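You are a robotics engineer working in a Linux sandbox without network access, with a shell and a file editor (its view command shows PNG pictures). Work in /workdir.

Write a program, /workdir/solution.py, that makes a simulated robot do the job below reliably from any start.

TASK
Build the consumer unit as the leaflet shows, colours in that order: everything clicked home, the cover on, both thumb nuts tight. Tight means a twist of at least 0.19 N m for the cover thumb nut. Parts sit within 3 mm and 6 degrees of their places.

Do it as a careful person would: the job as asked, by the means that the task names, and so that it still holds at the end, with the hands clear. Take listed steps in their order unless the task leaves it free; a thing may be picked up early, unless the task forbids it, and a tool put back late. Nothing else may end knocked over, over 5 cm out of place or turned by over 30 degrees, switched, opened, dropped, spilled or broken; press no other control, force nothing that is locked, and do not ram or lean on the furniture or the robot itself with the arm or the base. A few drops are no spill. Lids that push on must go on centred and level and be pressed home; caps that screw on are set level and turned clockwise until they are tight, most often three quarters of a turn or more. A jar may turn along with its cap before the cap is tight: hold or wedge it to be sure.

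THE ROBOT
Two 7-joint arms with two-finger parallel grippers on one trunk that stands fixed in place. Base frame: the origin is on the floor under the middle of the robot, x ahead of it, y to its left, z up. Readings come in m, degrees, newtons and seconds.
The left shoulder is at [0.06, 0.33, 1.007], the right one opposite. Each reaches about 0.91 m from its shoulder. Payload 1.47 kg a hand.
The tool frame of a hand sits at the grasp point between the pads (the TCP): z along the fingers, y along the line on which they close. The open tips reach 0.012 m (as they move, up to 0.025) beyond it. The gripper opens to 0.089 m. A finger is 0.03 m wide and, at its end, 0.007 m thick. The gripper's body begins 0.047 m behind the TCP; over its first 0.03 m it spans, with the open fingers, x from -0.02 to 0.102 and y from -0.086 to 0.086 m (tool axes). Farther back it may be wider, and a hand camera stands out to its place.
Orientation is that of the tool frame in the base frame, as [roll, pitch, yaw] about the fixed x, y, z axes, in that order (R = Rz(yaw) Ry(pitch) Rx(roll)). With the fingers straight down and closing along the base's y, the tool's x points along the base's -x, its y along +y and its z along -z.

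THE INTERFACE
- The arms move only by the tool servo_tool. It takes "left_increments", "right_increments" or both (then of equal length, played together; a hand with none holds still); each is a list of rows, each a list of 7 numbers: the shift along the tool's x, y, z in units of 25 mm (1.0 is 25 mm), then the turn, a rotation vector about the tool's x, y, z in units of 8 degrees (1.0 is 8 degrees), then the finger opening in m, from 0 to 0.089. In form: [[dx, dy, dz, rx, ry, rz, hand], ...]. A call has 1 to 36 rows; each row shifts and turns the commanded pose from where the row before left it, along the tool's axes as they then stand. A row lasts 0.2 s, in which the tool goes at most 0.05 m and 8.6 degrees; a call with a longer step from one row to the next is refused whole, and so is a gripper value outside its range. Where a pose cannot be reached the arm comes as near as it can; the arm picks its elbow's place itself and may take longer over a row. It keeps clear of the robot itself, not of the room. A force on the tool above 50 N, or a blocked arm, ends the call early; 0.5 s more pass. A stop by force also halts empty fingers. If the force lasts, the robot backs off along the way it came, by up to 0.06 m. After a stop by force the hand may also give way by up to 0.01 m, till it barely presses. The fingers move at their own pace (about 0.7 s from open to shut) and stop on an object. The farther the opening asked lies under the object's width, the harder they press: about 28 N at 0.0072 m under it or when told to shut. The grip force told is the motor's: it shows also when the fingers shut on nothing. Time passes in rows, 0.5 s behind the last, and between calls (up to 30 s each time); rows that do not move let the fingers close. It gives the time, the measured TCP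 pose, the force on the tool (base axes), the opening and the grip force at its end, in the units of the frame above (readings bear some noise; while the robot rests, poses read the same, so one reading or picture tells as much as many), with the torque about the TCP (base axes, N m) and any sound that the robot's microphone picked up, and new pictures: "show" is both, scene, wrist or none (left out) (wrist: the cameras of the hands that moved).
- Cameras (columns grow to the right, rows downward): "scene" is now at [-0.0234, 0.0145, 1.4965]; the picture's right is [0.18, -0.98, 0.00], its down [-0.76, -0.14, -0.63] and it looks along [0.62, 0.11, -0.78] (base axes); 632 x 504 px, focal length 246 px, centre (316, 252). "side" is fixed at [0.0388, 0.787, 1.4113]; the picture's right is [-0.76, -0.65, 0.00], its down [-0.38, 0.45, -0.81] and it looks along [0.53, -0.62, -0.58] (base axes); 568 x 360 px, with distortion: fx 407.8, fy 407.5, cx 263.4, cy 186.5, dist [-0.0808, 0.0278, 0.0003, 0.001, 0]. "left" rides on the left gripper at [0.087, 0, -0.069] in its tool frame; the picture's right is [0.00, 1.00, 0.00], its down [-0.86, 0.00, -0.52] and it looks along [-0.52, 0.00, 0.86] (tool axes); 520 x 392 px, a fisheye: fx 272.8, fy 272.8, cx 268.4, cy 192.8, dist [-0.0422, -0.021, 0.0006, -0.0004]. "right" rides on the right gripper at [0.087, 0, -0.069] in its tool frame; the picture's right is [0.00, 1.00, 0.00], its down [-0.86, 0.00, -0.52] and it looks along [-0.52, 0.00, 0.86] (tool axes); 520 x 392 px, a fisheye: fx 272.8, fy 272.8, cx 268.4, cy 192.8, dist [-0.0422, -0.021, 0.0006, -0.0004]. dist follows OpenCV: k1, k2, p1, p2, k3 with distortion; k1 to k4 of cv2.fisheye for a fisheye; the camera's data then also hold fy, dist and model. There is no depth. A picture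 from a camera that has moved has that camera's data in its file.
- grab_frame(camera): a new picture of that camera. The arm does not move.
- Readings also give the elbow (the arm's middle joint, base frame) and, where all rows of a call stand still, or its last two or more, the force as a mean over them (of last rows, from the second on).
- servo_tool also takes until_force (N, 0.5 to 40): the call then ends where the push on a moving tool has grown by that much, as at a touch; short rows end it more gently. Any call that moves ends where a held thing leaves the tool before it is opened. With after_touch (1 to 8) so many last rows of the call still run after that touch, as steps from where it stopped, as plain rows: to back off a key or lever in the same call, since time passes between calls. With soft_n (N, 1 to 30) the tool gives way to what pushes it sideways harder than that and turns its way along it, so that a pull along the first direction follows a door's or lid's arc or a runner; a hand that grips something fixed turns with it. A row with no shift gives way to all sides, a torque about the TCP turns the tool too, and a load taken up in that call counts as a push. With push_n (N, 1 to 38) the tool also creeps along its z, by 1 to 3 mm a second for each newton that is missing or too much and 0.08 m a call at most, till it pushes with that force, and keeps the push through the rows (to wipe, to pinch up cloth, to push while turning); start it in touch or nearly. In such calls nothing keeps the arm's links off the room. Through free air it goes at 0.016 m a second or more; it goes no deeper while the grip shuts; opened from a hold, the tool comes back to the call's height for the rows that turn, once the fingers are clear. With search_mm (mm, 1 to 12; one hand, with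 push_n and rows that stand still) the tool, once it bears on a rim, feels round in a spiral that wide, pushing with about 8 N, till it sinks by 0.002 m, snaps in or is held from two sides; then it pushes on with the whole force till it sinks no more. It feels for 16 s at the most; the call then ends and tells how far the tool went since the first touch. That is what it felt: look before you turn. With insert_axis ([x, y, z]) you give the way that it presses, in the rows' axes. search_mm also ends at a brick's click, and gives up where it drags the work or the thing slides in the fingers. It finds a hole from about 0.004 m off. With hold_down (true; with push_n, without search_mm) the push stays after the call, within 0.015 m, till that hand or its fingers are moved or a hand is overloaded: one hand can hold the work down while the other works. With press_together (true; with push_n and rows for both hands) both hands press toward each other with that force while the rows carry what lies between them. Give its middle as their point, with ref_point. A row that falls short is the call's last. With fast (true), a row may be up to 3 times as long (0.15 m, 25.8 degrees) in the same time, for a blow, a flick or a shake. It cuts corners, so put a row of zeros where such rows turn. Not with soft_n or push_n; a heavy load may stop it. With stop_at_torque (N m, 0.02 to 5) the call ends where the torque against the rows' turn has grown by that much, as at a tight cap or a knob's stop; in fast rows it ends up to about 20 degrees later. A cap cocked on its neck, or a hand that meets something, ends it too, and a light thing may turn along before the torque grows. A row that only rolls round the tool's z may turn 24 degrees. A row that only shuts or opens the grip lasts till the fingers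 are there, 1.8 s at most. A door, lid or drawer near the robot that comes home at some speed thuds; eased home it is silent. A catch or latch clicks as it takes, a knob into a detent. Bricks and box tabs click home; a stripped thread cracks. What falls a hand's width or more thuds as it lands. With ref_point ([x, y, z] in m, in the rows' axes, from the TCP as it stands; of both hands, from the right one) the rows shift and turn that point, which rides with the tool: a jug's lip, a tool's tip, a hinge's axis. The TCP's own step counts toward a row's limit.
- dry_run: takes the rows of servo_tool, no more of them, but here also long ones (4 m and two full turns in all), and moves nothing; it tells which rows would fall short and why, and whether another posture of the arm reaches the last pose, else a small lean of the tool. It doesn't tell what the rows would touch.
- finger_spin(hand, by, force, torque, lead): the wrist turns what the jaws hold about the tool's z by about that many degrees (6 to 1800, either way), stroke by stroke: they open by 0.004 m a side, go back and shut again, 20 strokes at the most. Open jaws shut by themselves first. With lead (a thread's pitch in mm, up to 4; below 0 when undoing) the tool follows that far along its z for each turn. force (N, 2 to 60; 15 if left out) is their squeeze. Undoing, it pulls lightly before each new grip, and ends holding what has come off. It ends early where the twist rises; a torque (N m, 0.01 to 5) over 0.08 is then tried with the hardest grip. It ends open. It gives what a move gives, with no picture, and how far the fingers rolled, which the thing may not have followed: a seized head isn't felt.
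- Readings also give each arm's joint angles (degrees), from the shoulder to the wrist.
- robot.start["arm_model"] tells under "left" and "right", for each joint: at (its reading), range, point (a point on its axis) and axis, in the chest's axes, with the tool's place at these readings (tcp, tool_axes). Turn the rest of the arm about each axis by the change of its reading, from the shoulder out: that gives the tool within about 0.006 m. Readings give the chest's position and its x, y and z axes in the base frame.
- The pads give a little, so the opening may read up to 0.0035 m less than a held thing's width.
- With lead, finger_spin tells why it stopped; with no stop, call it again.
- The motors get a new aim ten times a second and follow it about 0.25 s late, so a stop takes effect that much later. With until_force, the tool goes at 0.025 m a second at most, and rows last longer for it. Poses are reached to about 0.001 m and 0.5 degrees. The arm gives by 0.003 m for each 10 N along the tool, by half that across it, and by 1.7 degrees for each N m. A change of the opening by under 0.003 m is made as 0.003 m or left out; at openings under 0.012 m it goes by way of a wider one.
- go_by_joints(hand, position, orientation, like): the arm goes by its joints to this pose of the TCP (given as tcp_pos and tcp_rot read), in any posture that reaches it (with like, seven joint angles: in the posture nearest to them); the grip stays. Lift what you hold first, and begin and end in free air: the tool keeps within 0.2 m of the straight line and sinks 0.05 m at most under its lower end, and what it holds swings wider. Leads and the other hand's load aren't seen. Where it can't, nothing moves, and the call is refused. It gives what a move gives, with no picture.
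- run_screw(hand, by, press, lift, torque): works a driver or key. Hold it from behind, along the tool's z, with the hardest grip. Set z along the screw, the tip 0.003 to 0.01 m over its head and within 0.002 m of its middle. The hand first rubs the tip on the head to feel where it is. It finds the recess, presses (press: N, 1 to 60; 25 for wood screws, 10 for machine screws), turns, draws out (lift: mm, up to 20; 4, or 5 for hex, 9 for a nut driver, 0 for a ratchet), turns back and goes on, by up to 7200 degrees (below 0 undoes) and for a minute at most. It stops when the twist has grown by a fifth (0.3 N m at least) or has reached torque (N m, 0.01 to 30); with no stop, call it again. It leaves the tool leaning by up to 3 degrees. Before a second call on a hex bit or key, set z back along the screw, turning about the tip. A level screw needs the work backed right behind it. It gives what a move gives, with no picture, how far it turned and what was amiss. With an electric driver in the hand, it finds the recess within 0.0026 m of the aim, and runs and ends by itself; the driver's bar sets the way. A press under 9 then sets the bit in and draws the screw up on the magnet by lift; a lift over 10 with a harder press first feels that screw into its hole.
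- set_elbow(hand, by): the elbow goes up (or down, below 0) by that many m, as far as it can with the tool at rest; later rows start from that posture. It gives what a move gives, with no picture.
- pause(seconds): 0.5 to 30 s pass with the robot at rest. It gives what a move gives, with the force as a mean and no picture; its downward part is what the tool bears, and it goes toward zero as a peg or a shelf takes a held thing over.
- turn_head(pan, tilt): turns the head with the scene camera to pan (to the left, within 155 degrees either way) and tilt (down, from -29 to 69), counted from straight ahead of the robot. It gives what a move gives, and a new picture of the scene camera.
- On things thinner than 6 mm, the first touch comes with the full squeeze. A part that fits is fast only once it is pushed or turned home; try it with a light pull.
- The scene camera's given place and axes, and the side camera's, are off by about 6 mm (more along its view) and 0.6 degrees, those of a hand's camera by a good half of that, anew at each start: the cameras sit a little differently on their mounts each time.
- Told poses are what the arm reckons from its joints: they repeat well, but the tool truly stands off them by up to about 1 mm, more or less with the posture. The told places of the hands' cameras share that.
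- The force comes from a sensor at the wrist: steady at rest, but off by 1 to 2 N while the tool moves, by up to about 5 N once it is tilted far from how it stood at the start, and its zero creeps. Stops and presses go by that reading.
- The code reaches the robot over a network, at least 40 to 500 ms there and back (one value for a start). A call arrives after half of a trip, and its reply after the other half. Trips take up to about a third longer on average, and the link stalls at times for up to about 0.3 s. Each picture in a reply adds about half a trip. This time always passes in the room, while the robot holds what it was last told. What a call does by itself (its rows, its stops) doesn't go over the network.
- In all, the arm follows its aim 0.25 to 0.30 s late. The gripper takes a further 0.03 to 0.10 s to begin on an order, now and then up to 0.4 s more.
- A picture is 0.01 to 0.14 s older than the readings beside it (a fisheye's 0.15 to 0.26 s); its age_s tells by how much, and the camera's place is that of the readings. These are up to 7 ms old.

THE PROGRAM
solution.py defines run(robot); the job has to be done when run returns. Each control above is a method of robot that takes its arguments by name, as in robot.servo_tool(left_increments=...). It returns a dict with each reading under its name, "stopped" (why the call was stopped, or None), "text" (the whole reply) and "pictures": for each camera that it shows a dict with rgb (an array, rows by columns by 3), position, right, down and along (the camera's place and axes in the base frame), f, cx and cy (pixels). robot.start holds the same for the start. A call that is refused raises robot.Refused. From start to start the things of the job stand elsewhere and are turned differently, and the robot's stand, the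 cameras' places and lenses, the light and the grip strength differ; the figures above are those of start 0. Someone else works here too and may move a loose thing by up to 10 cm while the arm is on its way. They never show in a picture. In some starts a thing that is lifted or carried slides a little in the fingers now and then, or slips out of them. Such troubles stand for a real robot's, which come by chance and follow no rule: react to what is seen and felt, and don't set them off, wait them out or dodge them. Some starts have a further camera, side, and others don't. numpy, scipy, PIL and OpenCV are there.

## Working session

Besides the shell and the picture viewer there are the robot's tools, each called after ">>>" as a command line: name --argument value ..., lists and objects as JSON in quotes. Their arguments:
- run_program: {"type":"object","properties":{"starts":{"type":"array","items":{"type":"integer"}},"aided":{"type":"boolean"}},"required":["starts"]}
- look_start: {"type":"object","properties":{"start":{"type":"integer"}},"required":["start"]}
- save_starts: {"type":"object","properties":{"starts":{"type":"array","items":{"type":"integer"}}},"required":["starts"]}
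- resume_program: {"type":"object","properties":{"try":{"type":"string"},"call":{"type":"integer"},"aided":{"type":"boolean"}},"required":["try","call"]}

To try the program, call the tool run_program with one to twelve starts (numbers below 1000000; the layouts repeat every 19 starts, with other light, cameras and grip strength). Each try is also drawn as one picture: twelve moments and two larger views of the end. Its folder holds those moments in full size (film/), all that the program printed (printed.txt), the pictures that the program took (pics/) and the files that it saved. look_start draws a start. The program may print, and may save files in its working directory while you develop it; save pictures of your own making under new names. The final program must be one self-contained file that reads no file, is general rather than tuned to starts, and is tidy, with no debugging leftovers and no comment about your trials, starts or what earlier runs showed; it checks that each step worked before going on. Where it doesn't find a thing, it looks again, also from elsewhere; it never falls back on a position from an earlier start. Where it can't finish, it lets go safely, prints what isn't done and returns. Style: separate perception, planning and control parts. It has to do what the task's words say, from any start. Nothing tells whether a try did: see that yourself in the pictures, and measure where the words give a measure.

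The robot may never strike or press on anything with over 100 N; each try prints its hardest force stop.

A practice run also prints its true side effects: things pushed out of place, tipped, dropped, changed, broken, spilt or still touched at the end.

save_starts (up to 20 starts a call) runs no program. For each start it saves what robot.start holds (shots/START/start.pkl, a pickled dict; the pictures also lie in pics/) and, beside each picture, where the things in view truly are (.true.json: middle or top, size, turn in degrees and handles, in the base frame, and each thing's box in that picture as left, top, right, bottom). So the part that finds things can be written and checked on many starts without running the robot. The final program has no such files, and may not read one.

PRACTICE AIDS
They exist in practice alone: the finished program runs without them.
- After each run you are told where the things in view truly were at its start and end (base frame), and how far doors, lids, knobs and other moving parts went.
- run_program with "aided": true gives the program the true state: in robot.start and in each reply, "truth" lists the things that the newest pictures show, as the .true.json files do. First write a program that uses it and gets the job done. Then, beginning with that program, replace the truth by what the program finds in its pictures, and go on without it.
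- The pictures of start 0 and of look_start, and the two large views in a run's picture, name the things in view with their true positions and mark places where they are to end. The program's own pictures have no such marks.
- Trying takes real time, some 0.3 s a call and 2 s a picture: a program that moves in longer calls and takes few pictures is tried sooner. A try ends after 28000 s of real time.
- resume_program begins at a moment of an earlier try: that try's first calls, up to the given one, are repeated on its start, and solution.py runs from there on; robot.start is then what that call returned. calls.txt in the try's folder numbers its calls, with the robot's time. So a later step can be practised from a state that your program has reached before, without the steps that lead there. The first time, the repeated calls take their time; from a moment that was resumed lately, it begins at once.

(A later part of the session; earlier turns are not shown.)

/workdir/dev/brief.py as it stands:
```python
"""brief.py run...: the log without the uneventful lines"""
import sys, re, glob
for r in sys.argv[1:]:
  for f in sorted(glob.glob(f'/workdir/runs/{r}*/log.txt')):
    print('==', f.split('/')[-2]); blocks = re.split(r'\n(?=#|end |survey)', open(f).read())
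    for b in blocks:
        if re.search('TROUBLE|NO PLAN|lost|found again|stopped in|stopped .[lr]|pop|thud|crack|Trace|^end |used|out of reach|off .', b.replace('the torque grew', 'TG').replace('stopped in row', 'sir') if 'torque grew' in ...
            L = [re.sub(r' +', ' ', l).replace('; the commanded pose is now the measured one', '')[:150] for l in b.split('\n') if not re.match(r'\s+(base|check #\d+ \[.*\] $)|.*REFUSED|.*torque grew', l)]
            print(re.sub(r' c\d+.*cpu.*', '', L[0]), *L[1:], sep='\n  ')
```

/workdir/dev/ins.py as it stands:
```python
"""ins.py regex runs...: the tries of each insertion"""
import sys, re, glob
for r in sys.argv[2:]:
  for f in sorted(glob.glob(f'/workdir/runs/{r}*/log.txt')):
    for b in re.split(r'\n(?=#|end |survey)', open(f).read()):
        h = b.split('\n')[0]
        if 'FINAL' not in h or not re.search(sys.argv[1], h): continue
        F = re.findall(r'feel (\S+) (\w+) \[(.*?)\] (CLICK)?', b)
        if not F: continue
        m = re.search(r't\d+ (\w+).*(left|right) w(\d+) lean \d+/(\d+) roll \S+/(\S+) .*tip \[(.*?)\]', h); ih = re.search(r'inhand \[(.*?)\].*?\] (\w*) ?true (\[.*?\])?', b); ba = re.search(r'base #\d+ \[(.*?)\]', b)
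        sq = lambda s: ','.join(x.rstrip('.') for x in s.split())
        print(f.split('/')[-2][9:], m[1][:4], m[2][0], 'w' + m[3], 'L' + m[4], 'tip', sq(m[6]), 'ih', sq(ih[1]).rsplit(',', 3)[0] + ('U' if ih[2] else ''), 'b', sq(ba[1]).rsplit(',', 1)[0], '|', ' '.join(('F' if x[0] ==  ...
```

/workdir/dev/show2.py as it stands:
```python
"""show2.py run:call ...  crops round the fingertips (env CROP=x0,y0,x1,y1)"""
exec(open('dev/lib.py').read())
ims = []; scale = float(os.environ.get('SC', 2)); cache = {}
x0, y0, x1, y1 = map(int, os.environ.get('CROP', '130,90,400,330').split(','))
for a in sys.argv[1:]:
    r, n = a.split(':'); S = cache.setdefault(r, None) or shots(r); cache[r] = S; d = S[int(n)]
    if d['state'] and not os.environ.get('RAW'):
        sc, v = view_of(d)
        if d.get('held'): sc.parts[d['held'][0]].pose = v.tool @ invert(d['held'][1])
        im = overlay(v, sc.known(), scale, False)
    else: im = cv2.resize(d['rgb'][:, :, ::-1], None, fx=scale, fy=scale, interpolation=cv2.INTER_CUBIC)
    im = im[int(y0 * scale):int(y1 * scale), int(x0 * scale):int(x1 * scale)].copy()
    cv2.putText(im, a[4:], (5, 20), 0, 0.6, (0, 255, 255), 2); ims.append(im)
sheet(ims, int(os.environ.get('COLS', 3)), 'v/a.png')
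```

>>> run_program --starts '[62,64,65,66,67,68,69,70,71]' --aided true

```text
start 62: the program ran to its end; ended at 1541 s after 679 calls; force stops 1, the hardest at 50 N; side effects: none; picture: runs/027_start62/film.png
truly, at the start (base frame, m): consumer unit cover middle [0.674, 0.481, 0.761], turned 42.0 degrees; main switch module middle [0.704, -0.128, 0.778], turned -6.0 degrees; surge module middle [0.752, -0.386, 0.749], turned -6.0 degrees; earth leakage module middle [0.49, -0.417, 0.758], turned -164.0 degrees; purple breaker middle [0.586, -0.18, 0.778], turned -67.0 degrees; purple breaker middle [0.475, -0.08, 0.778], turned -105.0 degrees; blue breaker middle [0.721, -0.207, 0.778], turned -76.0 degrees; yellow breaker middle [0.511, -0.238, 0.778], turned -101.0 degrees; green breaker middle [0.586, -0.111, 0.778], turned -83.0 degrees; green breaker middle [0.458, -0.16, 0.778], turned -114.0 degrees; neutral bar middle [0.444, 0.266, 0.747], turned -175.0 degrees; earth bar middle [0.528, 0.096, 0.747], turned -80.0 degrees; cable grommet middle [0.797, 0.033, 0.751], turned -118.0 degrees; cable grommet middle [0.786, -0.268, 0.751], turned 16.0 degrees; blanking plate middle [0.678, -0.267, 0.75], turned -60.0 degrees; cover thumb nut middle [0.504, 0.022, 0.747], turned 25.0 degrees
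truly, at the end (base frame, m): consumer unit cover middle [0.645, 0.084, 0.788], turned -90.0 degrees; main switch module middle [0.633, 0.184, 0.793], turned -90.0 degrees; surge module middle [0.633, 0.157, 0.789], turned -90.0 degrees; earth leakage module middle [0.633, 0.13, 0.793], turned -90.0 degrees; purple breaker middle [0.633, 0.085, 0.793], turned -90.0 degrees; purple breaker middle [0.633, 0.103, 0.793], turned -90.0 degrees; blue breaker middle [0.633, 0.067, 0.793], turned -90.0 degrees; yellow breaker middle [0.633, 0.049, 0.793], turned -90.0 degrees; green breaker middle [0.633, 0.031, 0.793], turned -90.0 degrees; green breaker middle [0.633, 0.013, 0.793], turned -90.0 degrees; neutral bar middle [0.707, 0.163, 0.76], turned 90.0 degrees; earth bar middle [0.707, 0.057, 0.76], turned -90.0 degrees; cable grommet middle [0.57, 0.045, 0.752], turned -103.0 degrees; blanking plate middle [0.633, -0.006, 0.811], turned 90.0 degrees; cover thumb nut middle [0.573, 0.205, 0.816], turned 10.0 degrees; blanking plate middle [0.633, -0.024, 0.811], turned 90.0 degrees

start 64: the program ran to its end; ended at 2083 s after 973 calls; force stops 0; side effects: none; picture: runs/027_start64/film.png
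truly, at the start (base frame, m): consumer unit cover middle [0.775, 0.353, 0.761], turned 165.0 degrees; main switch module middle [0.618, -0.466, 0.758], turned -124.0 degrees; surge module middle [0.874, -0.358, 0.749], turned -74.0 degrees; earth leakage module middle [0.467, -0.368, 0.758], turned 91.0 degrees; purple breaker middle [0.597, -0.299, 0.778], turned -79.0 degrees; purple breaker middle [0.461, -0.2, 0.778], turned -119.0 degrees; blue breaker middle [0.702, -0.303, 0.778], turned -90.0 degrees; yellow breaker middle [0.599, -0.372, 0.778], turned -88.0 degrees; green breaker middle [0.571, -0.233, 0.778], turned -95.0 degrees; green breaker middle [0.472, -0.286, 0.778], turned -80.0 degrees; neutral bar middle [0.504, 0.086, 0.747], turned 104.0 degrees; earth bar middle [0.478, -0.016, 0.747], turned -146.0 degrees; cable grommet middle [0.665, -0.241, 0.751], turned 178.0 degrees; cable grommet middle [0.506, -0.528, 0.751], turned -179.0 degrees; blanking plate middle [0.747, -0.368, 0.75], turned -69.0 degrees; cover thumb nut middle [0.476, 0.251, 0.747], turned -88.0 degrees
truly, at the end (base frame, m): consumer unit cover middle [0.645, -0.016, 0.788], turned -90.0 degrees; main switch module middle [0.633, 0.084, 0.793], turned -90.0 degrees; surge module middle [0.633, 0.057, 0.788], turned -90.0 degrees; earth leakage module middle [0.633, 0.03, 0.793], turned -90.0 degrees; purple breaker middle [0.633, -0.015, 0.793], turned -90.0 degrees; purple breaker middle [0.633, 0.003, 0.793], turned -90.0 degrees; blue breaker middle [0.633, -0.033, 0.793], turned -90.0 degrees; yellow breaker middle [0.633, -0.051, 0.793], turned -90.0 degrees; green breaker middle [0.633, -0.087, 0.793], turned -90.0 degrees; green breaker middle [0.633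, -0.069, 0.793], turned -90.0 degrees; neutral bar middle [0.707, 0.063, 0.76], turned -90.0 degrees; earth bar middle [0.707, -0.043, 0.76], turned 90.0 degrees; cable grommet middle [0.57, -0.055, 0.752], turned 119.0 degrees; blanking plate middle [0.634, -0.124, 0.811], turned 90.0 degrees; cover thumb nut middle [0.573, 0.105, 0.816], turned -122.0 degrees; blanking plate middle [0.634, -0.106, 0.811], turned 90.0 degrees

start 65: the program ran to its end; ended at 1705 s after 822 calls; force stops 0; side effects: none; picture: runs/027_start65/film.png
truly, at the start (base frame, m): consumer unit cover middle [0.75, 0.39, 0.761], turned 3.0 degrees; main switch module middle [0.595, -0.552, 0.758], turned -79.0 degrees; surge module middle [0.801, -0.381, 0.749], turned 2.0 degrees; earth leakage module middle [0.671, -0.384, 0.758], turned 155.0 degrees; purple breaker middle [0.584, -0.277, 0.778], turned -90.0 degrees; purple breaker middle [0.478, -0.159, 0.778], turned -104.0 degrees; blue breaker middle [0.728, -0.289, 0.778], turned -81.0 degrees; yellow breaker middle [0.586, -0.351, 0.778], turned -98.0 degrees; green breaker middle [0.606, -0.236, 0.778], turned -97.0 degrees; green breaker middle [0.481, -0.211, 0.778], turned -78.0 degrees; neutral bar middle [0.669, 0.234, 0.747], turned -172.0 degrees; earth bar middle [0.524, 0.143, 0.747], turned -86.0 degrees; cable grommet middle [0.456, 0.118, 0.751], turned 87.0 degrees; cable grommet middle [0.759, -0.02, 0.751], turned 57.0 degrees; blanking plate middle [0.449, -0.373, 0.75], turned -35.0 degrees; cover thumb nut middle [0.509, -0.352, 0.747], turned -158.0 degrees
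truly, at the end (base frame, m): consumer unit cover middle [0.645, -0.015, 0.788], turned -90.0 degrees; main switch module middle [0.633, 0.084, 0.793], turned -90.0 degrees; surge module middle [0.633, 0.057, 0.788], turned -90.0 degrees; earth leakage module middle [0.633, 0.03, 0.793], turned -90.0 degrees; purple breaker middle [0.633, 0.003, 0.793], turned -90.0 degrees; purple breaker middle [0.633, -0.015, 0.793], turned -90.0 degrees; blue breaker middle [0.633, -0.033, 0.793], turned -90.0 degrees; yellow breaker middle [0.633, -0.051, 0.793], turned -90.0 degrees; green breaker middle [0.633, -0.069, 0.793], turned -90.0 degrees; green breaker middle [0.633, -0.087, 0.793], turned -90.0 degrees; neutral bar middle [0.707, 0.063, 0.76], turned 90.0 degrees; earth bar middle [0.707, -0.043, 0.76], turned 90.0 degrees; cable grommet middle [0.57, 0.015, 0.752], turned 85.0 degrees; cable grommet middle [0.57, -0.055, 0.752], turned 57.0 degrees; blanking plate middle [0.634, -0.123, 0.811], turned -90.0 degrees; cover thumb nut middle [0.711, -0.135, 0.816], turned -116.0 degrees

start 66: the program ran to its end; ended at 2091 s after 1003 calls; force stops 0; side effects: none; picture: runs/027_start66/film.png
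truly, at the start (base frame, m): consumer unit cover middle [0.72, 0.411, 0.761], turned -15.0 degrees; main switch module middle [0.854, -0.353, 0.758], turned 169.0 degrees; surge module middle [0.67, -0.49, 0.749], turned -47.0 degrees; earth leakage module middle [0.677, -0.371, 0.758], turned -14.0 degrees; purple breaker middle [0.635, -0.257, 0.778], turned -91.0 degrees; purple breaker middle [0.506, -0.181, 0.778], turned -95.0 degrees; blue breaker middle [0.761, -0.208, 0.778], turned -86.0 degrees; yellow breaker middle [0.676, -0.297, 0.778], turned -92.0 degrees; green breaker middle [0.633, -0.201, 0.778], turned -69.0 degrees; green breaker middle [0.509, -0.22, 0.778], turned -90.0 degrees; neutral bar middle [0.63, 0.25, 0.747], turned 176.0 degrees; earth bar middle [0.501, 0.071, 0.747], turned 95.0 degrees; cable grommet middle [0.515, 0.183, 0.751], turned 176.0 degrees; cable grommet middle [0.488, -0.352, 0.751], turned 141.0 degrees; blanking plate middle [0.516, -0.099, 0.75], turned -16.0 degrees; cover thumb nut middle [0.554, -0.021, 0.747], turned 131.0 degrees
truly, at the end (base frame, m): consumer unit cover middle [0.695, 0.036, 0.798], turned -90.0 degrees; main switch module middle [0.682, 0.134, 0.794], turned -90.0 degrees; surge module middle [0.683, 0.107, 0.789], turned -90.0 degrees; earth leakage module middle [0.683, 0.08, 0.793], turned -90.0 degrees; purple breaker middle [0.684, 0.036, 0.793], turned -90.0 degrees; purple breaker middle [0.683, 0.053, 0.793], turned -90.0 degrees; blue breaker middle [0.683, 0.017, 0.793], turned -90.0 degrees; yellow breaker middle [0.683, -0.001, 0.793], turned -90.0 degrees; green breaker middle [0.683, -0.019, 0.793], turned -90.0 degrees; green breaker middle [0.683, -0.037, 0.793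], turned -90.0 degrees; neutral bar middle [0.757, 0.113, 0.76], turned -90.0 degrees; earth bar middle [0.757, 0.007, 0.76], turned 90.0 degrees; cable grommet middle [0.62, 0.065, 0.752], turned 175.0 degrees; cable grommet middle [0.62, -0.005, 0.752], turned 142.0 degrees; blanking plate middle [0.516, -0.099, 0.75], turned -16.0 degrees; cover thumb nut middle [0.47, -0.064, 0.747], turned 141.0 degrees
Stopped, as the thumb nut could not be brought to its place. Not fitted: thumb nut, thumb nut, blanking plate, blanking plate

start 67: the program ran to its end; ended at 1627 s after 767 calls; force stops 0; side effects: none; picture: runs/027_start67/film.png
truly, at the start (base frame, m): consumer unit cover middle [0.591, 0.383, 0.761], turned 98.0 degrees; main switch module middle [0.73, -0.251, 0.778], turned -83.0 degrees; surge module middle [0.869, -0.331, 0.749], turned -104.0 degrees; earth leakage module middle [0.492, -0.475, 0.758], turned -70.0 degrees; purple breaker middle [0.604, -0.312, 0.778], turned -91.0 degrees; purple breaker middle [0.453, -0.135, 0.778], turned -78.0 degrees; blue breaker middle [0.763, -0.319, 0.778], turned -101.0 degrees; yellow breaker middle [0.587, -0.393, 0.778], turned -83.0 degrees; green breaker middle [0.584, -0.201, 0.778], turned -95.0 degrees; green breaker middle [0.577, -0.264, 0.778], turned -76.0 degrees; neutral bar middle [0.504, 0.079, 0.747], turned -1.0 degrees; earth bar middle [0.765, 0.042, 0.747], turned -106.0 degrees; cable grommet middle [0.73, -0.182, 0.751], turned 36.0 degrees; cable grommet middle [0.414, -0.249, 0.751], turned 172.0 degrees; blanking plate middle [0.733, -0.382, 0.75], turned 133.0 degrees; cover thumb nut middle [0.488, -0.251, 0.747], turned 117.0 degrees
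truly, at the end (base frame, m): consumer unit cover middle [0.645, -0.015, 0.788], turned -90.0 degrees; main switch module middle [0.633, 0.084, 0.794], turned -90.0 degrees; surge module middle [0.633, 0.056, 0.789], turned -90.0 degrees; earth leakage module middle [0.633, 0.03, 0.793], turned -90.0 degrees; purple breaker middle [0.633, 0.003, 0.793], turned -90.0 degrees; purple breaker middle [0.633, -0.015, 0.793], turned -90.0 degrees; blue breaker middle [0.633, -0.032, 0.793], turned -90.0 degrees; yellow breaker middle [0.633, -0.051, 0.793], turned -90.0 degrees; green breaker middle [0.633, -0.069, 0.793], turned -90.0 degrees; green breaker middle [0.633, -0.087, 0.793], turned -90.0 degrees; neutral bar middle [0.707, 0.063, 0.76], turned 90.0 degrees; earth bar middle [0.707, -0.043, 0.76], turned 90.0 degrees; cable grommet middle [0.57, -0.055, 0.752], turned -8.0 degrees; blanking plate middle [0.633, -0.105, 0.811], turned -90.0 degrees; cover thumb nut middle [0.711, -0.135, 0.816], turned 160.0 degrees; blanking plate middle [0.633, -0.123, 0.811], turned 90.0 degrees

start 68: the program ran to its end; ended at 1600 s after 717 calls; force stops 0; side effects: none; picture: runs/027_start68/film.png
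truly, at the start (base frame, m): consumer unit cover middle [0.768, 0.386, 0.761], turned 70.0 degrees; main switch module middle [0.865, -0.337, 0.758], turned -63.0 degrees; surge module middle [0.496, -0.43, 0.749], turned 31.0 degrees; earth leakage module middle [0.606, -0.396, 0.758], turned 101.0 degrees; purple breaker middle [0.628, -0.285, 0.778], turned -73.0 degrees; purple breaker middle [0.521, -0.244, 0.778], turned -74.0 degrees; blue breaker middle [0.759, -0.227, 0.778], turned -102.0 degrees; yellow breaker middle [0.739, -0.333, 0.778], turned -114.0 degrees; green breaker middle [0.653, -0.212, 0.778], turned -89.0 degrees; green breaker middle [0.52, -0.305, 0.778], turned -104.0 degrees; neutral bar middle [0.815, -0.134, 0.747], turned -109.0 degrees; earth bar middle [0.523, -0.082, 0.747], turned 114.0 degrees; cable grommet middle [0.552, -0.189, 0.751], turned 72.0 degrees; cable grommet middle [0.583, -0.492, 0.751], turned 66.0 degrees; blanking plate middle [0.848, -0.441, 0.75], turned 111.0 degrees; cover thumb nut middle [0.594, 0.221, 0.747], turned 103.0 degrees
truly, at the end (base frame, m): consumer unit cover middle [0.695, -0.015, 0.788], turned -90.0 degrees; main switch module middle [0.683, 0.084, 0.793], turned -90.0 degrees; surge module middle [0.683, 0.056, 0.788], turned -90.0 degrees; earth leakage module middle [0.683, 0.03, 0.793], turned -90.0 degrees; purple breaker middle [0.683, -0.014, 0.793], turned -90.0 degrees; purple breaker middle [0.683, 0.003, 0.793], turned -90.0 degrees; blue breaker middle [0.683, -0.033, 0.793], turned -90.0 degrees; yellow breaker middle [0.683, -0.051, 0.793], turned -90.0 degrees; green breaker middle [0.683, -0.087, 0.793], turned -90.0 degrees; green breaker middle [0.683, -0.068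, 0.793], turned -90.0 degrees; neutral bar middle [0.757, 0.063, 0.76], turned 90.0 degrees; earth bar middle [0.757, -0.043, 0.76], turned 90.0 degrees; cable grommet middle [0.62, 0.015, 0.752], turned 29.0 degrees; cable grommet middle [0.62, -0.055, 0.752], turned 66.0 degrees; blanking plate middle [0.684, -0.123, 0.811], turned -90.0 degrees; cover thumb nut middle [0.623, 0.105, 0.816], turned 65.0 degrees

start 69: the program ran to its end; ended at 2531 s after 1057 calls; force stops 0; side effects: none; picture: runs/027_start69/film.png
truly, at the start (base frame, m): consumer unit cover middle [0.665, 0.433, 0.761], turned 172.0 degrees; main switch module middle [0.767, -0.187, 0.758], turned -82.0 degrees; surge module middle [0.694, -0.406, 0.749], turned -142.0 degrees; earth leakage module middle [0.576, -0.493, 0.758], turned 175.0 degrees; purple breaker middle [0.649, -0.256, 0.778], turned -104.0 degrees; purple breaker middle [0.534, -0.179, 0.778], turned -92.0 degrees; blue breaker middle [0.765, -0.3, 0.778], turned -73.0 degrees; yellow breaker middle [0.574, -0.329, 0.778], turned -107.0 degrees; green breaker middle [0.648, -0.188, 0.778], turned -68.0 degrees; green breaker middle [0.533, -0.242, 0.778], turned -79.0 degrees; neutral bar middle [0.635, 0.223, 0.747], turned -167.0 degrees; earth bar middle [0.49, 0.006, 0.747], turned 76.0 degrees; cable grommet middle [0.487, -0.31, 0.751], turned -24.0 degrees; cable grommet middle [0.537, -0.088, 0.751], turned -96.0 degrees; blanking plate middle [0.822, -0.415, 0.75], turned 163.0 degrees; cover thumb nut middle [0.532, 0.143, 0.747], turned -46.0 degrees
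truly, at the end (base frame, m): consumer unit cover middle [0.695, 0.035, 0.788], turned -90.0 degrees; main switch module middle [0.683, 0.134, 0.793], turned -90.0 degrees; surge module middle [0.683, 0.107, 0.788], turned -90.0 degrees; earth leakage module middle [0.683, 0.08, 0.793], turned -90.0 degrees; purple breaker middle [0.683, 0.035, 0.793], turned -90.0 degrees; purple breaker middle [0.683, 0.053, 0.793], turned -90.0 degrees; blue breaker middle [0.683, 0.017, 0.793], turned -90.0 degrees; yellow breaker middle [0.683, -0.001, 0.793], turned -90.0 degrees; green breaker middle [0.683, -0.037, 0.793], turned -90.0 degrees; green breaker middle [0.683, -0.019, 0.793], turned -90.0 degrees; neutral bar middle [0.757, 0.113, 0.76], turned -90.0 degrees; earth bar middle [0.757, 0.007, 0.76], turned 90.0 degrees; cable grommet middle [0.62, 0.065, 0.752], turned -54.0 degrees; cable grommet middle [0.62, -0.005, 0.752], turned 8.0 degrees; blanking plate middle [0.693, -0.072, 0.786], turned -98.0 degrees; cover thumb nut middle [0.623, 0.155, 0.816], turned -63.0 degrees
Stopped, as the blanking plate could not be brought to its place. Not fitted: blanking plate

start 70: the program ran to its end; ended at 1606 s after 759 calls; force stops 1, the hardest at 50 N; side effects: none; picture: runs/027_start70/film.png
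truly, at the start (base frame, m): consumer unit cover middle [0.653, 0.574, 0.761], turned 69.0 degrees; main switch module middle [0.758, -0.073, 0.758], turned -1.0 degrees; surge module middle [0.528, -0.335, 0.749], turned -103.0 degrees; earth leakage module middle [0.47, -0.226, 0.758], turned 102.0 degrees; purple breaker middle [0.601, -0.118, 0.778], turned -86.0 degrees; purple breaker middle [0.459, -0.022, 0.778], turned -94.0 degrees; blue breaker middle [0.744, -0.188, 0.778], turned -118.0 degrees; yellow breaker middle [0.594, -0.169, 0.778], turned -94.0 degrees; green breaker middle [0.603, -0.074, 0.778], turned -79.0 degrees; green breaker middle [0.487, -0.102, 0.778], turned -93.0 degrees; neutral bar middle [0.463, 0.346, 0.747], turned -50.0 degrees; earth bar middle [0.486, 0.222, 0.747], turned -86.0 degrees; cable grommet middle [0.434, 0.171, 0.751], turned -136.0 degrees; cable grommet middle [0.568, 0.296, 0.751], turned 133.0 degrees; blanking plate middle [0.48, 0.036, 0.75], turned 27.0 degrees; cover thumb nut middle [0.406, -0.089, 0.747], turned 108.0 degrees
truly, at the end (base frame, m): consumer unit cover middle [0.646, 0.135, 0.788], turned -90.0 degrees; main switch module middle [0.633, 0.234, 0.793], turned -91.0 degrees; surge module middle [0.633, 0.207, 0.788], turned -90.0 degrees; earth leakage module middle [0.633, 0.18, 0.793], turned -90.0 degrees; purple breaker middle [0.633, 0.135, 0.793], turned -90.0 degrees; purple breaker middle [0.633, 0.153, 0.793], turned -90.0 degrees; blue breaker middle [0.633, 0.117, 0.793], turned -90.0 degrees; yellow breaker middle [0.633, 0.099, 0.793], turned -90.0 degrees; green breaker middle [0.633, 0.062, 0.793], turned -90.0 degrees; green breaker middle [0.633, 0.081, 0.793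], turned -90.0 degrees; neutral bar middle [0.707, 0.213, 0.76], turned 90.0 degrees; earth bar middle [0.707, 0.107, 0.76], turned 90.0 degrees; cable grommet middle [0.57, 0.165, 0.752], turned -137.0 degrees; cable grommet middle [0.57, 0.095, 0.752], turned 43.0 degrees; blanking plate middle [0.634, 0.045, 0.811], turned -90.0 degrees; cover thumb nut middle [0.711, 0.015, 0.816], turned 114.0 degrees

start 71: the program ran to its end; ended at 730 s after 334 calls; force stops 0; side effects: cu2 main is still touched; picture: runs/027_start71/film.png
truly, at the start (base frame, m): consumer unit cover middle [0.668, 0.515, 0.761], turned 73.0 degrees; main switch module middle [0.797, -0.062, 0.758], turned 28.0 degrees; surge module middle [0.821, -0.284, 0.749], turned 87.0 degrees; earth leakage module middle [0.556, -0.297, 0.758], turned 34.0 degrees; purple breaker middle [0.654, -0.133, 0.778], turned -64.0 degrees; purple breaker middle [0.504, -0.091, 0.778], turned -84.0 degrees; blue breaker middle [0.752, -0.153, 0.778], turned -90.0 degrees; yellow breaker middle [0.617, -0.197, 0.778], turned -79.0 degrees; green breaker middle [0.628, -0.075, 0.778], turned -94.0 degrees; green breaker middle [0.51, -0.168, 0.778], turned -99.0 degrees; neutral bar middle [0.583, -0.017, 0.747], turned -31.0 degrees; earth bar middle [0.56, 0.186, 0.747], turned 82.0 degrees; cable grommet middle [0.506, 0.265, 0.751], turned 110.0 degrees; cable grommet middle [0.467, -0.273, 0.751], turned 25.0 degrees; blanking plate middle [0.502, -0.024, 0.75], turned -160.0 degrees; cover thumb nut middle [0.56, 0.067, 0.747], turned 30.0 degrees
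truly, at the end (base frame, m): consumer unit cover middle [0.668, 0.515, 0.761], turned 73.0 degrees; main switch module middle [0.349, 0.363, 1.025], turned -180.0 degrees; surge module middle [0.821, -0.284, 0.749], turned 87.0 degrees; earth leakage module middle [0.556, -0.297, 0.758], turned 34.0 degrees; purple breaker middle [0.654, -0.133, 0.778], turned -64.0 degrees; purple breaker middle [0.504, -0.091, 0.778], turned -84.0 degrees; blue breaker middle [0.752, -0.153, 0.778], turned -90.0 degrees; yellow breaker middle [0.617, -0.197, 0.778], turned -79.0 degrees; green breaker middle [0.628, -0.075, 0.778], turned -94.0 degrees; green breaker middle [0.51, -0.168, 0.778], turned -99.0 degrees; neutral bar middle [0.757, 0.213, 0.76], turned -90.0 degrees; earth bar middle [0.757, 0.107, 0.76], turned -90.0 degrees; cable grommet middle [0.62, 0.165, 0.752], turned 109.0 degrees; cable grommet middle [0.62, 0.095, 0.752], turned 27.0 degrees; blanking plate middle [0.502, -0.024, 0.75], turned -160.0 degrees; cover thumb nut middle [0.56, 0.067, 0.747], turned 30.0 degrees
Stopped, as the main switch could not be brought to its place. Not fitted: main switch, surge module, earth leakage module, purple breaker, purple breaker, blue breaker, yellow breaker, green breaker, green breaker, cover, thumb nut, thumb nut, blanking plate, blanking plate
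```

```bash
cd /workdir; sed -i "s/'TROUBLE|NO PLAN|/'TROUBLE|NO PLAN|press on|/; s/|\.\*REFUSED|/|.*REFUSED|.*heard: snap.\\\\]|/" dev/brief.py; cp -r src src_027; python dev/brief.py 027_start71 | cut -c1-190 | head -70
```

```text
== 027_start71
#59 t158 cable grommet r0 [ 467. -273.] right w27 lean 0/0 roll -8/-37 FINAL tip [4.1 0. 9.2]
   inhand [-1.2 -0. -0.8 0. 0.9 0. ] [ 1. 47.] used true [ 0.9 0.2 -0.1] 0
   feel 14 False [-0.6 0.6 0.6] gap 26.8
   feel 39.0 True [-0.2 1.8 -3.1] CLICK gap 26.8
#163 t390 earth bar r0 [540. 320.] left w80 lean 10/10 roll -92/21 FINAL tip [ -0. -14.3 6.9]
   inhand [-1.2 -0.5 1.4 -0.5 2.8 0.2] [ 0.8 340. ] true [-0.1 -0.3 0.7] 3
   feel 8 True [ 0.2 -0.2 2. ] gap 80.0
   feel 39.0 True [ 0.5 1.3 -0.4] gap 80.0
   press on earth bar
   feel 10 True [0.4 0.2 0.4] gap 0.0
   feel 39.0 True [-0.1 0.6 -0.7] CLICK gap 0.0
   pressed left lean 10 True
#201 t480 main switch r2 [ 685. -322.] right w82 lean 30/60 roll -62/-1 -> [495. 110.] tip [-6.9 0. 28.3]
   #210 servo_tool ['stopped in row 5 (right hand): the held thing left the tool']
   TROUBLE in put_down stopped in row 5 (right hand): the held thing left the tool
   fallen #219 0.53 [ 685.5 -353.2 757.2] [-1.0, -0.0, 0.0]
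   fallen #227 0.42 [ 685.5 -353.6 757.2] [-1.0, 0.0, 0.0]
   found again #227 main switch [ 685.5 -322.6] -> [ 685.5 -353.6 757.7] 2 flat [-0.5 0.6 0.3] 90
#239 t578 main switch r0 [495. 110.] left w45 lean 0/0 roll 42/99 FINAL tip [ 0. 0. 50.]
   inhand [-1.4 -1.1 -2.6 0.6 -1.6 0.2] [ 1. 172.] used true [-0.9 0.9 -4.3] 0
   feel 14 True [ 0.2 -0.8 11.9] gap 44.9
   feel 14 True [-0.6 -1.8 11.9] gap 44.9
   feel 14 True [ 1.1 -0.9 11.7] gap 44.9
   feel 14 True [ 0.4 0.9 11.7] gap 44.9
   feel 14 True [-0.6 -0.8 11.8] gap 44.9
   feel 14 True [ 0.9 0.3 11.9] gap 44.9
   feel 14 True [-0.4 0.8 11.9] gap 44.9
   TROUBLE in click_home the part does not go into its seat
   feel 5 True [ 122.5 -187.2 -5.7] gap 44.9
   TROUBLE in put_down something lies where the part was to be set down
   feel 5 True [ 122. -187.7 -5.8] gap 44.9
   TROUBLE in put_down something lies where the part was to be set down
   feel 5 True [ 122.4 -188.1 -6.1] gap 44.9
   TROUBLE in put_down something lies where the part was to be set down
   feel 5 True [ 122.8 -187.2 -5.9] gap 44.9
   TROUBLE in put_down something lies where the part was to be set down
   feel 5 True [ 121.8 -187.8 -6.1] gap 44.9
   TROUBLE in put_down something lies where the part was to be set down
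   feel 5 True [ 122.1 -187.6 -6.1] gap 44.9
   TROUBLE in put_down something lies where the part was to be set down
   feel 5 True [ 122.6 -187.1 -6.1] gap 44.9
   TROUBLE in put_down something lies where the part was to be set down
   feel 5 True [ 122.2 -187.6 -6.5] gap 44.9
   TROUBLE in put_down something lies where the part was to be set down
   feel 5 True [ 122.5 -186.9 -6.3] gap 44.9
   TROUBLE in put_down something lies where the part was to be set down
   feel 5 True [ 122.6 -187.1 -6.4] gap 44.9
   TROUBLE in put_down something lies where the part was to be set down
   feel 5 True [ 122.4 -187.7 -6.6] gap 44.9
   TROUBLE in put_down something lies where the part was to be set down
   feel 5 True [ 122.2 -187.9 -6.7] gap 44.9
   TROUBLE in put_down something lies where the part was to be set down
end #334 t730 cpu 93 loose ['main switch', 'surge module', 'earth leakage module', 'purple breaker', 'purple breaker', 'blue breaker', 'yellow breaker
  
```

```bash
cd /workdir && python dev/brief.py 027_start66 | cut -c1-170 | awk '/cover r0/{f=1} f' | head -60; grep -n "cover r0" -A16 runs/027_start66/log.txt | cut -c1-170 | head -40
```

```text
153:#483 t1021 cover r0 [721. 411.] left w60 lean 0/0 roll -17/-103 -> [695. 460.] tip [  0.  -64.8  12.5] c13.1 cpu0.9
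154-   check #489 [-0.5 -0.2  0.   0.   0.  -0.1] 
155:#498 t1045 cover r0 [695. 460.] left w28 lean 20/20 roll 0/46 FINAL tip [131.2  -8.8  31.1] c8.7 cpu0.4
156-   check #503 [-0.8  0.3  0.   0.   0.   0.4] 
157-   inhand [-1.   0.2  0.7  0.5  0.8 -0.2] [  0.9 107. ]  true [-0.5 -0.3 -0.7] 0
158-   base #510 [-0.1  0.8  0. ] [696.9  35. ]
159-     feel 6 True [-0.4 -0.6  2.7] CLICK gap 27.2
160-#515 t1073 thumb nut r0 [555. -20.] left w24 lean 0/0 roll 35/-43 FINAL tip [0.  0.  4.5] c3.8 cpu3.7
161-   check #521 [0.6 0.1 0.  0.  0.  0. ] 
162-   picked gap 23.2
163-   inhand [-0.2 -0.2  0.4 -0.1 -0.5  0. ] [ 1. 57.]  true [-0.6  0.9  0.5] 1
164-   base #527 [0. 0. 0.] [696.9  35. ]
165-     feel 6 stopped 6.3 above
166-   TROUBLE in install the part met something above its place
167-     fallen #545 0.59 [554.2 -19.5 747.8] [-0.0, -0.0, 1.0]
168-     fallen #556 0.40 [554.  -20.1 746.3] [-0.03, 0.03, 1.0]
169-   found again #556 thumb nut [554.6 -20.4] -> [554.  -20.1 746.3] 0 [0.01, -0.04, 1.0] [-1.   0.1  0.7] 0
170-#556 t1143 thumb nut r0 [554. -20.] left w24 lean 2/0 roll 13/-100 -> [515.  10.] tip [0.  0.  4.5] c4.9 cpu1.3
171-   check #561 [-0.1 -0.4 -0.   0.  -0.   0. ] 
```

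```bash
cd /workdir && awk '/blanking plate/{f=1} f' runs/027_start69/log.txt | cut -c1-190 | head -70
```

```text
#783 t1777 blanking plate r0 [ 547. -396.] right w28 lean 0/0 roll 78/67 FINAL tip [-8.7  0.  11.5] c4.5 cpu1.6
   check #788 [-0.3  0.5  0.   0.   0.   0.6] 
      #793 go_by_joints ['stopped (right hand): the held thing left the tool; the commanded pose is now the measured one']
   TROUBLE in swing stopped (right hand): the held thing left the tool; the commanded pose is now the measured one
     fallen #804 0.52 [ 635.8 -306.5  749.6] [-0.0, 0.0, 1.0]
     fallen #812 0.50 [ 635.7 -306.7  749. ] [0.0, 0.0, 1.0]
   found again #812 blanking plate [ 646.8 -259.8] -> [ 635.7 -306.7  749.8] 0 flat [ 186.3 -108.3    0.2] 0
#812 t1833 blanking plate r0 [ 636. -307.] right w28 lean 0/0 roll 52/67 FINAL tip [-8.7  0.  11.5] c4.5 cpu1.4
   check #815 [-0.5 -0.2  0.  -0.  -0.  -0.3] 
   inhand [-0.9  0.1 -0.4  0.   1.2 -0.1] [ 0.8 77. ]  true [ 138.3 -359.4 -107.4] 0
   base #821 [-0.1  0.2 -0. ] [695.7  35. ]
     feel 14 True [-0.4  0.   1.6]  gap 28.0
      #826 servo_tool ['heard: snap']
     feel 39.0 True [-0.8 -0.3 -1.1] CLICK gap 28.0
#827 t1875 blanking plate r0 [ 821. -415.] right w28 lean 10/10 roll -13/76 FINAL tip [ 8.8  0.  13.1] c7.9 cpu1.2
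   check #832 [-0.6 -0.   0.   0.   0.   0.9] 
   inhand [-0.6  0.  -0.3  0.1  1.2 -0.1] [ 1. 73.]  true [-0.5  0.3 -0.1] 0
   base #838 [ 0.2 -0.1 -0. ] [695.6  34.9]
     feel 14 True [-0.3 -0.2  5.4]  gap 28.0
     feel 39.0 True [-1.   0.4  4. ]  gap 28.4
   press on blanking plate
     feel 10 True [-0.4  0.6  5.9]  gap 0.0
     feel 39.0 True [-0.6  5.1  4.4]  gap 0.0
   pressed right lean 2 False
   press on blanking plate
     feel 10 False [-0.3 -0.1 -7.8]  gap 0.0
     feel 39.0 True [-0.6  1.3 -8. ]  gap 0.0
   pressed right lean 1 False
   TROUBLE in install the part does not click home
#858 t1943 blanking plate r0 [683. -73.] right w28 lean 0/0 roll 68/61 -> [ 630. -180.] tip [-8.7  0.  11.5] c5.5 cpu1.2
   check #862 lost ['blanking plate']
     fallen #871 0.02 [682.5 -70.5 807. ] [-0.77, -0.08, 0.64]
     fallen #879 0.02 [672.9 -72.2 807.7] [-0.67, -0.28, 0.68]
     fallen #894 0.00 [402.7 296.4 755.6] [-0.66, -0.52, 0.54]
     fallen #902 0.01 [687.6 -72.3 802.1] [0.73, -0.34, 0.6]
     fallen #923 0.02 [420.1 114.3 754.6] [-0.64, 0.21, -0.74]
     fallen #931 0.01 [684.7 -64.2 812. ] [0.64, -0.25, 0.72]
     fallen #952 0.02 [ 418.3 -115.7  765.6] [-0.0, -1.0, -0.0]
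     fallen #960 0.02 [682.5 -68.5 809.2] [0.57, 0.27, 0.77]
   found again #960 blanking plate [682.5 -72.2] -> None
     fallen #967 0.00 [716.  -26.6 833.6] [1.0, 0.0, -0.0]
     fallen #975 0.00 [703.2  -6.5 815.4] [1.0, 0.0, -0.0]
     fallen #990 0.00 [413.5 201.8 755.3] [-0.79, -0.17, 0.6]
     fallen #998 0.00 [693.6  34.2 836.3] [1.0, -0.0, 0.0]
     fallen #1019 0.02 [420.4 114.6 757. ] [-0.63, 0.35, 0.7]
     fallen #1027 0.00 [693.9   6.8 843. ] [1.0, -0.0, 0.0]
     fallen #1048 0.01 [ 420.9 -120.4  759.6] [-0.62, -0.5, -0.6]
     fallen #1056 0.00 [687.2  71.2 824. ] [1.0, -0.0, 0.0]
   found again #1056 blanking plate False -> None
#1056 NO PLAN blanking plate
end #1057 t2531 cpu 358 loose ['blanking plate']
```

```bash
cd /workdir && export OMP_NUM_THREADS=1 OPENBLAS_NUM_THREADS=1; python dev/ins.py 'blank' 027 025 024_start24 | cut -c1-150;  CROP=90,20,450,300 SC=1.6 COLS=2 python dev/show2.py 027_start69:838 027_start69:862 027_start66:510 027_start66:527
```

```text
62 blan r w28 L0 tip -8.7,0,11.5 ih -1,0.1,-0.6U b -0.3,-0.1 | -0.3,0.3,1.5 F-0.2,-0,-1.1* 
62 blan r w28 L0 tip -8.7,0,11.5 ih 0.9,0.1,-2.4 b -0,0.2 | -0.4,0.5,2.3 F-0.4,0.1,-0.5* 
64 blan r w28 L0 tip -8.7,0,11.5 ih -1.3,-0,-0.9U b -0.5,-0.2 | 0,0.8,0.4 F0,0.7,-1.2* 
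64 blan r w28 L0 tip -8.7,0,11.5 ih 1.6,0,-4.2U b 0.2,0.2 | -0.3,0.7,0.7 F-0.7,0.4,-4* 
65 blan r w28 L0 tip -8.7,0,11.5 ih -2.1,-0.2,-0.6U b -1.4,-0.5 | 0.3,0.3,0* F0.5,0.2,-1.3* 
65 blan r w28 L0 tip -8.7,0,11.5 ih -2,0,1.4U b 1.6,-0.1 | 1.7,-0,12.1 1.4,-0.9,12.1 1.9,0.4,12 1.6,1.2,12 1.6,-0.5,12.1 
65 blan r w28 L0 tip -8.7,0,11.5 ih 0.1,-0.2,-1.9 b -0.5,0.3 | -0.6,-0.3,7.1 -0.4,-0.2,0.7* F-0.8,-0.2,-0.6* 
67 blan r w28 L0 tip -8.7,0,11.5 ih -1.9,0,-0.6U b 0,-0 | 0.1,0.6,0.8 F-0,0.7,-1.7* 
67 blan r w28 L0 tip -8.7,0,11.5 ih 0.9,-0.2,-1.5U b -0.2,0.2 | 0,0.9,0.6 F0.3,0.6,-2.5* 
68 blan r w28 L0 tip -8.7,0,11.5 ih -0.7,-0.3,-0.4U b -0.1,-0.1 | -0.4,0.4,0.1* F-0.6,0.4,-2.4* 
68 blan r w28 L0 tip -8.7,0,11.5 ih 0.2,-0.2,-0.8U b 0.2,0.1 | 0.2,0.3,0.8 F-0.5,0.2,-2.8* 
69 blan r w28 L0 tip -8.7,0,11.5 ih -0.9,0.1,-0.4 b -0.1,0.2 | -0.4,0,1.6 F-0.8,-0.3,-1.1* 
69 blan r w28 L10 tip 8.8,0,13.1 ih -0.6,0,-0.3 b 0.2,-0.1 | -0.3,-0.2,5.4 F-1,0.4,4 -0.4,0.6,5.9 F-0.6,5.1,4.4 -0.3,-0.1,-7.8 
70 blan l w28 L0 tip -8.7,0,11.5 ih -0.5,0,2.1 b -0.3,-0.2 | 0.2,0.9,1.4 F0.5,0.6,-0.8* 
70 blan r w28 L0 tip -8.7,0,11.5 ih -0.9,0.1,-0.4U b -1.4,-1.1 | -0.5,0.7,2.1 F-1,0.6,-0.8* 
38 blan r w27 L10 tip -8.8,0,12.6 ih -0.3,-0.1,0 b -0.6,-0.7 | -0.5,0.4,1.7 F-0.9,0.1,-1.9* 
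38 blan r w27 L10 tip -9.1,0,14.4 ih -0.1,-0,0U b 0.1,-0.1 | 0.3,0.5,2 F-0.9,0.2,-4* 
39 blan r w27 L0 tip -8.7,0,10.5 ih -1.3,-0.1,-0.5 b -0.3,-0.5 | -0.3,0.3,2.7 F-0.2,-0.1,-0* 
39 blan r w27 L0 tip -8.7,0,12 ih 1.2,-0.1,-0.5 b 0.7,0.2 | 0.1,-0.1,6.6 F-0.4,-0,-1.5* 
40 blan r w27 L0 tip -8.7,0,10.5 ih 2.4,0,-1.4U b 0.2,-0 | 0.6,-0.3,7.5 0.5,2.3,8.2 -2.1,1.3,8.2 -1.4,-0.8,1.5 F-0.8,-1.2,-0.6* 
40 blan r w27 L0 tip -8.7,0,12 ih 1.3,-0,-1 b -0.1,0 | 0.2,0.1,7.7 -0.6,2,7.6 -0.8,0.2,7.3 -1.8,-0.6,6.3 F-1.5,-1.3,2.2 
41 blan r w27 L0 tip -8.7,0,10.5 ih 0.3,0.2,-0.6 b -0,-0.3 | -0.7,0.4,1.5 F-0.6,0.2,-0* 
41 blan r w27 L10 tip -9.1,0,14.4 ih -1.2,0,0.4U b -0.1,-0.1 | -0.5,0.5,2.6 F-1.6,0.4,-3.3* 
42 blan r w27 L0 tip -8.7,0,10.5 ih -0.4,-0,-0.8 b 0.1,0.1 | -0.3,0.4,1.7 F-0.5,0.2,-0* 
42 blan r w27 L0 tip -8.7,0,10.5 ih -1.4,-0.1,-0.6 b -0.4,-0.2 | -0.4,0.7,2 F-0.3,0.3,-0* 
44 blan l w27 L0 tip -8.7,0,10.5 ih 2.8,0,-2.8 b 0.4,-0.1 | 0.7,0.7,4.7 F1.4,0.2,-0.2* 
44 blan r w27 L10 tip -9.1,0,14.4 ih -0.7,0,0.6U b -1,-0.2 | -0.6,0.6,3.1 F-1.3,0.5,-2.8* 
24 blan r w27 L0 tip -8.7,0,11.2 ih -2.1,-0,-0.2U b -0.4,-0.2 | -1.8,0.1,1.9 F-2.4,-0,-0.4* 
24 blan r w27 L0 tip -8.7,0,11.2 ih -2.1,-0.1,0.6U b -0,-0.1 | -1.7,-0.2,2.3 F-2.3,-0.4,0.3* 
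```

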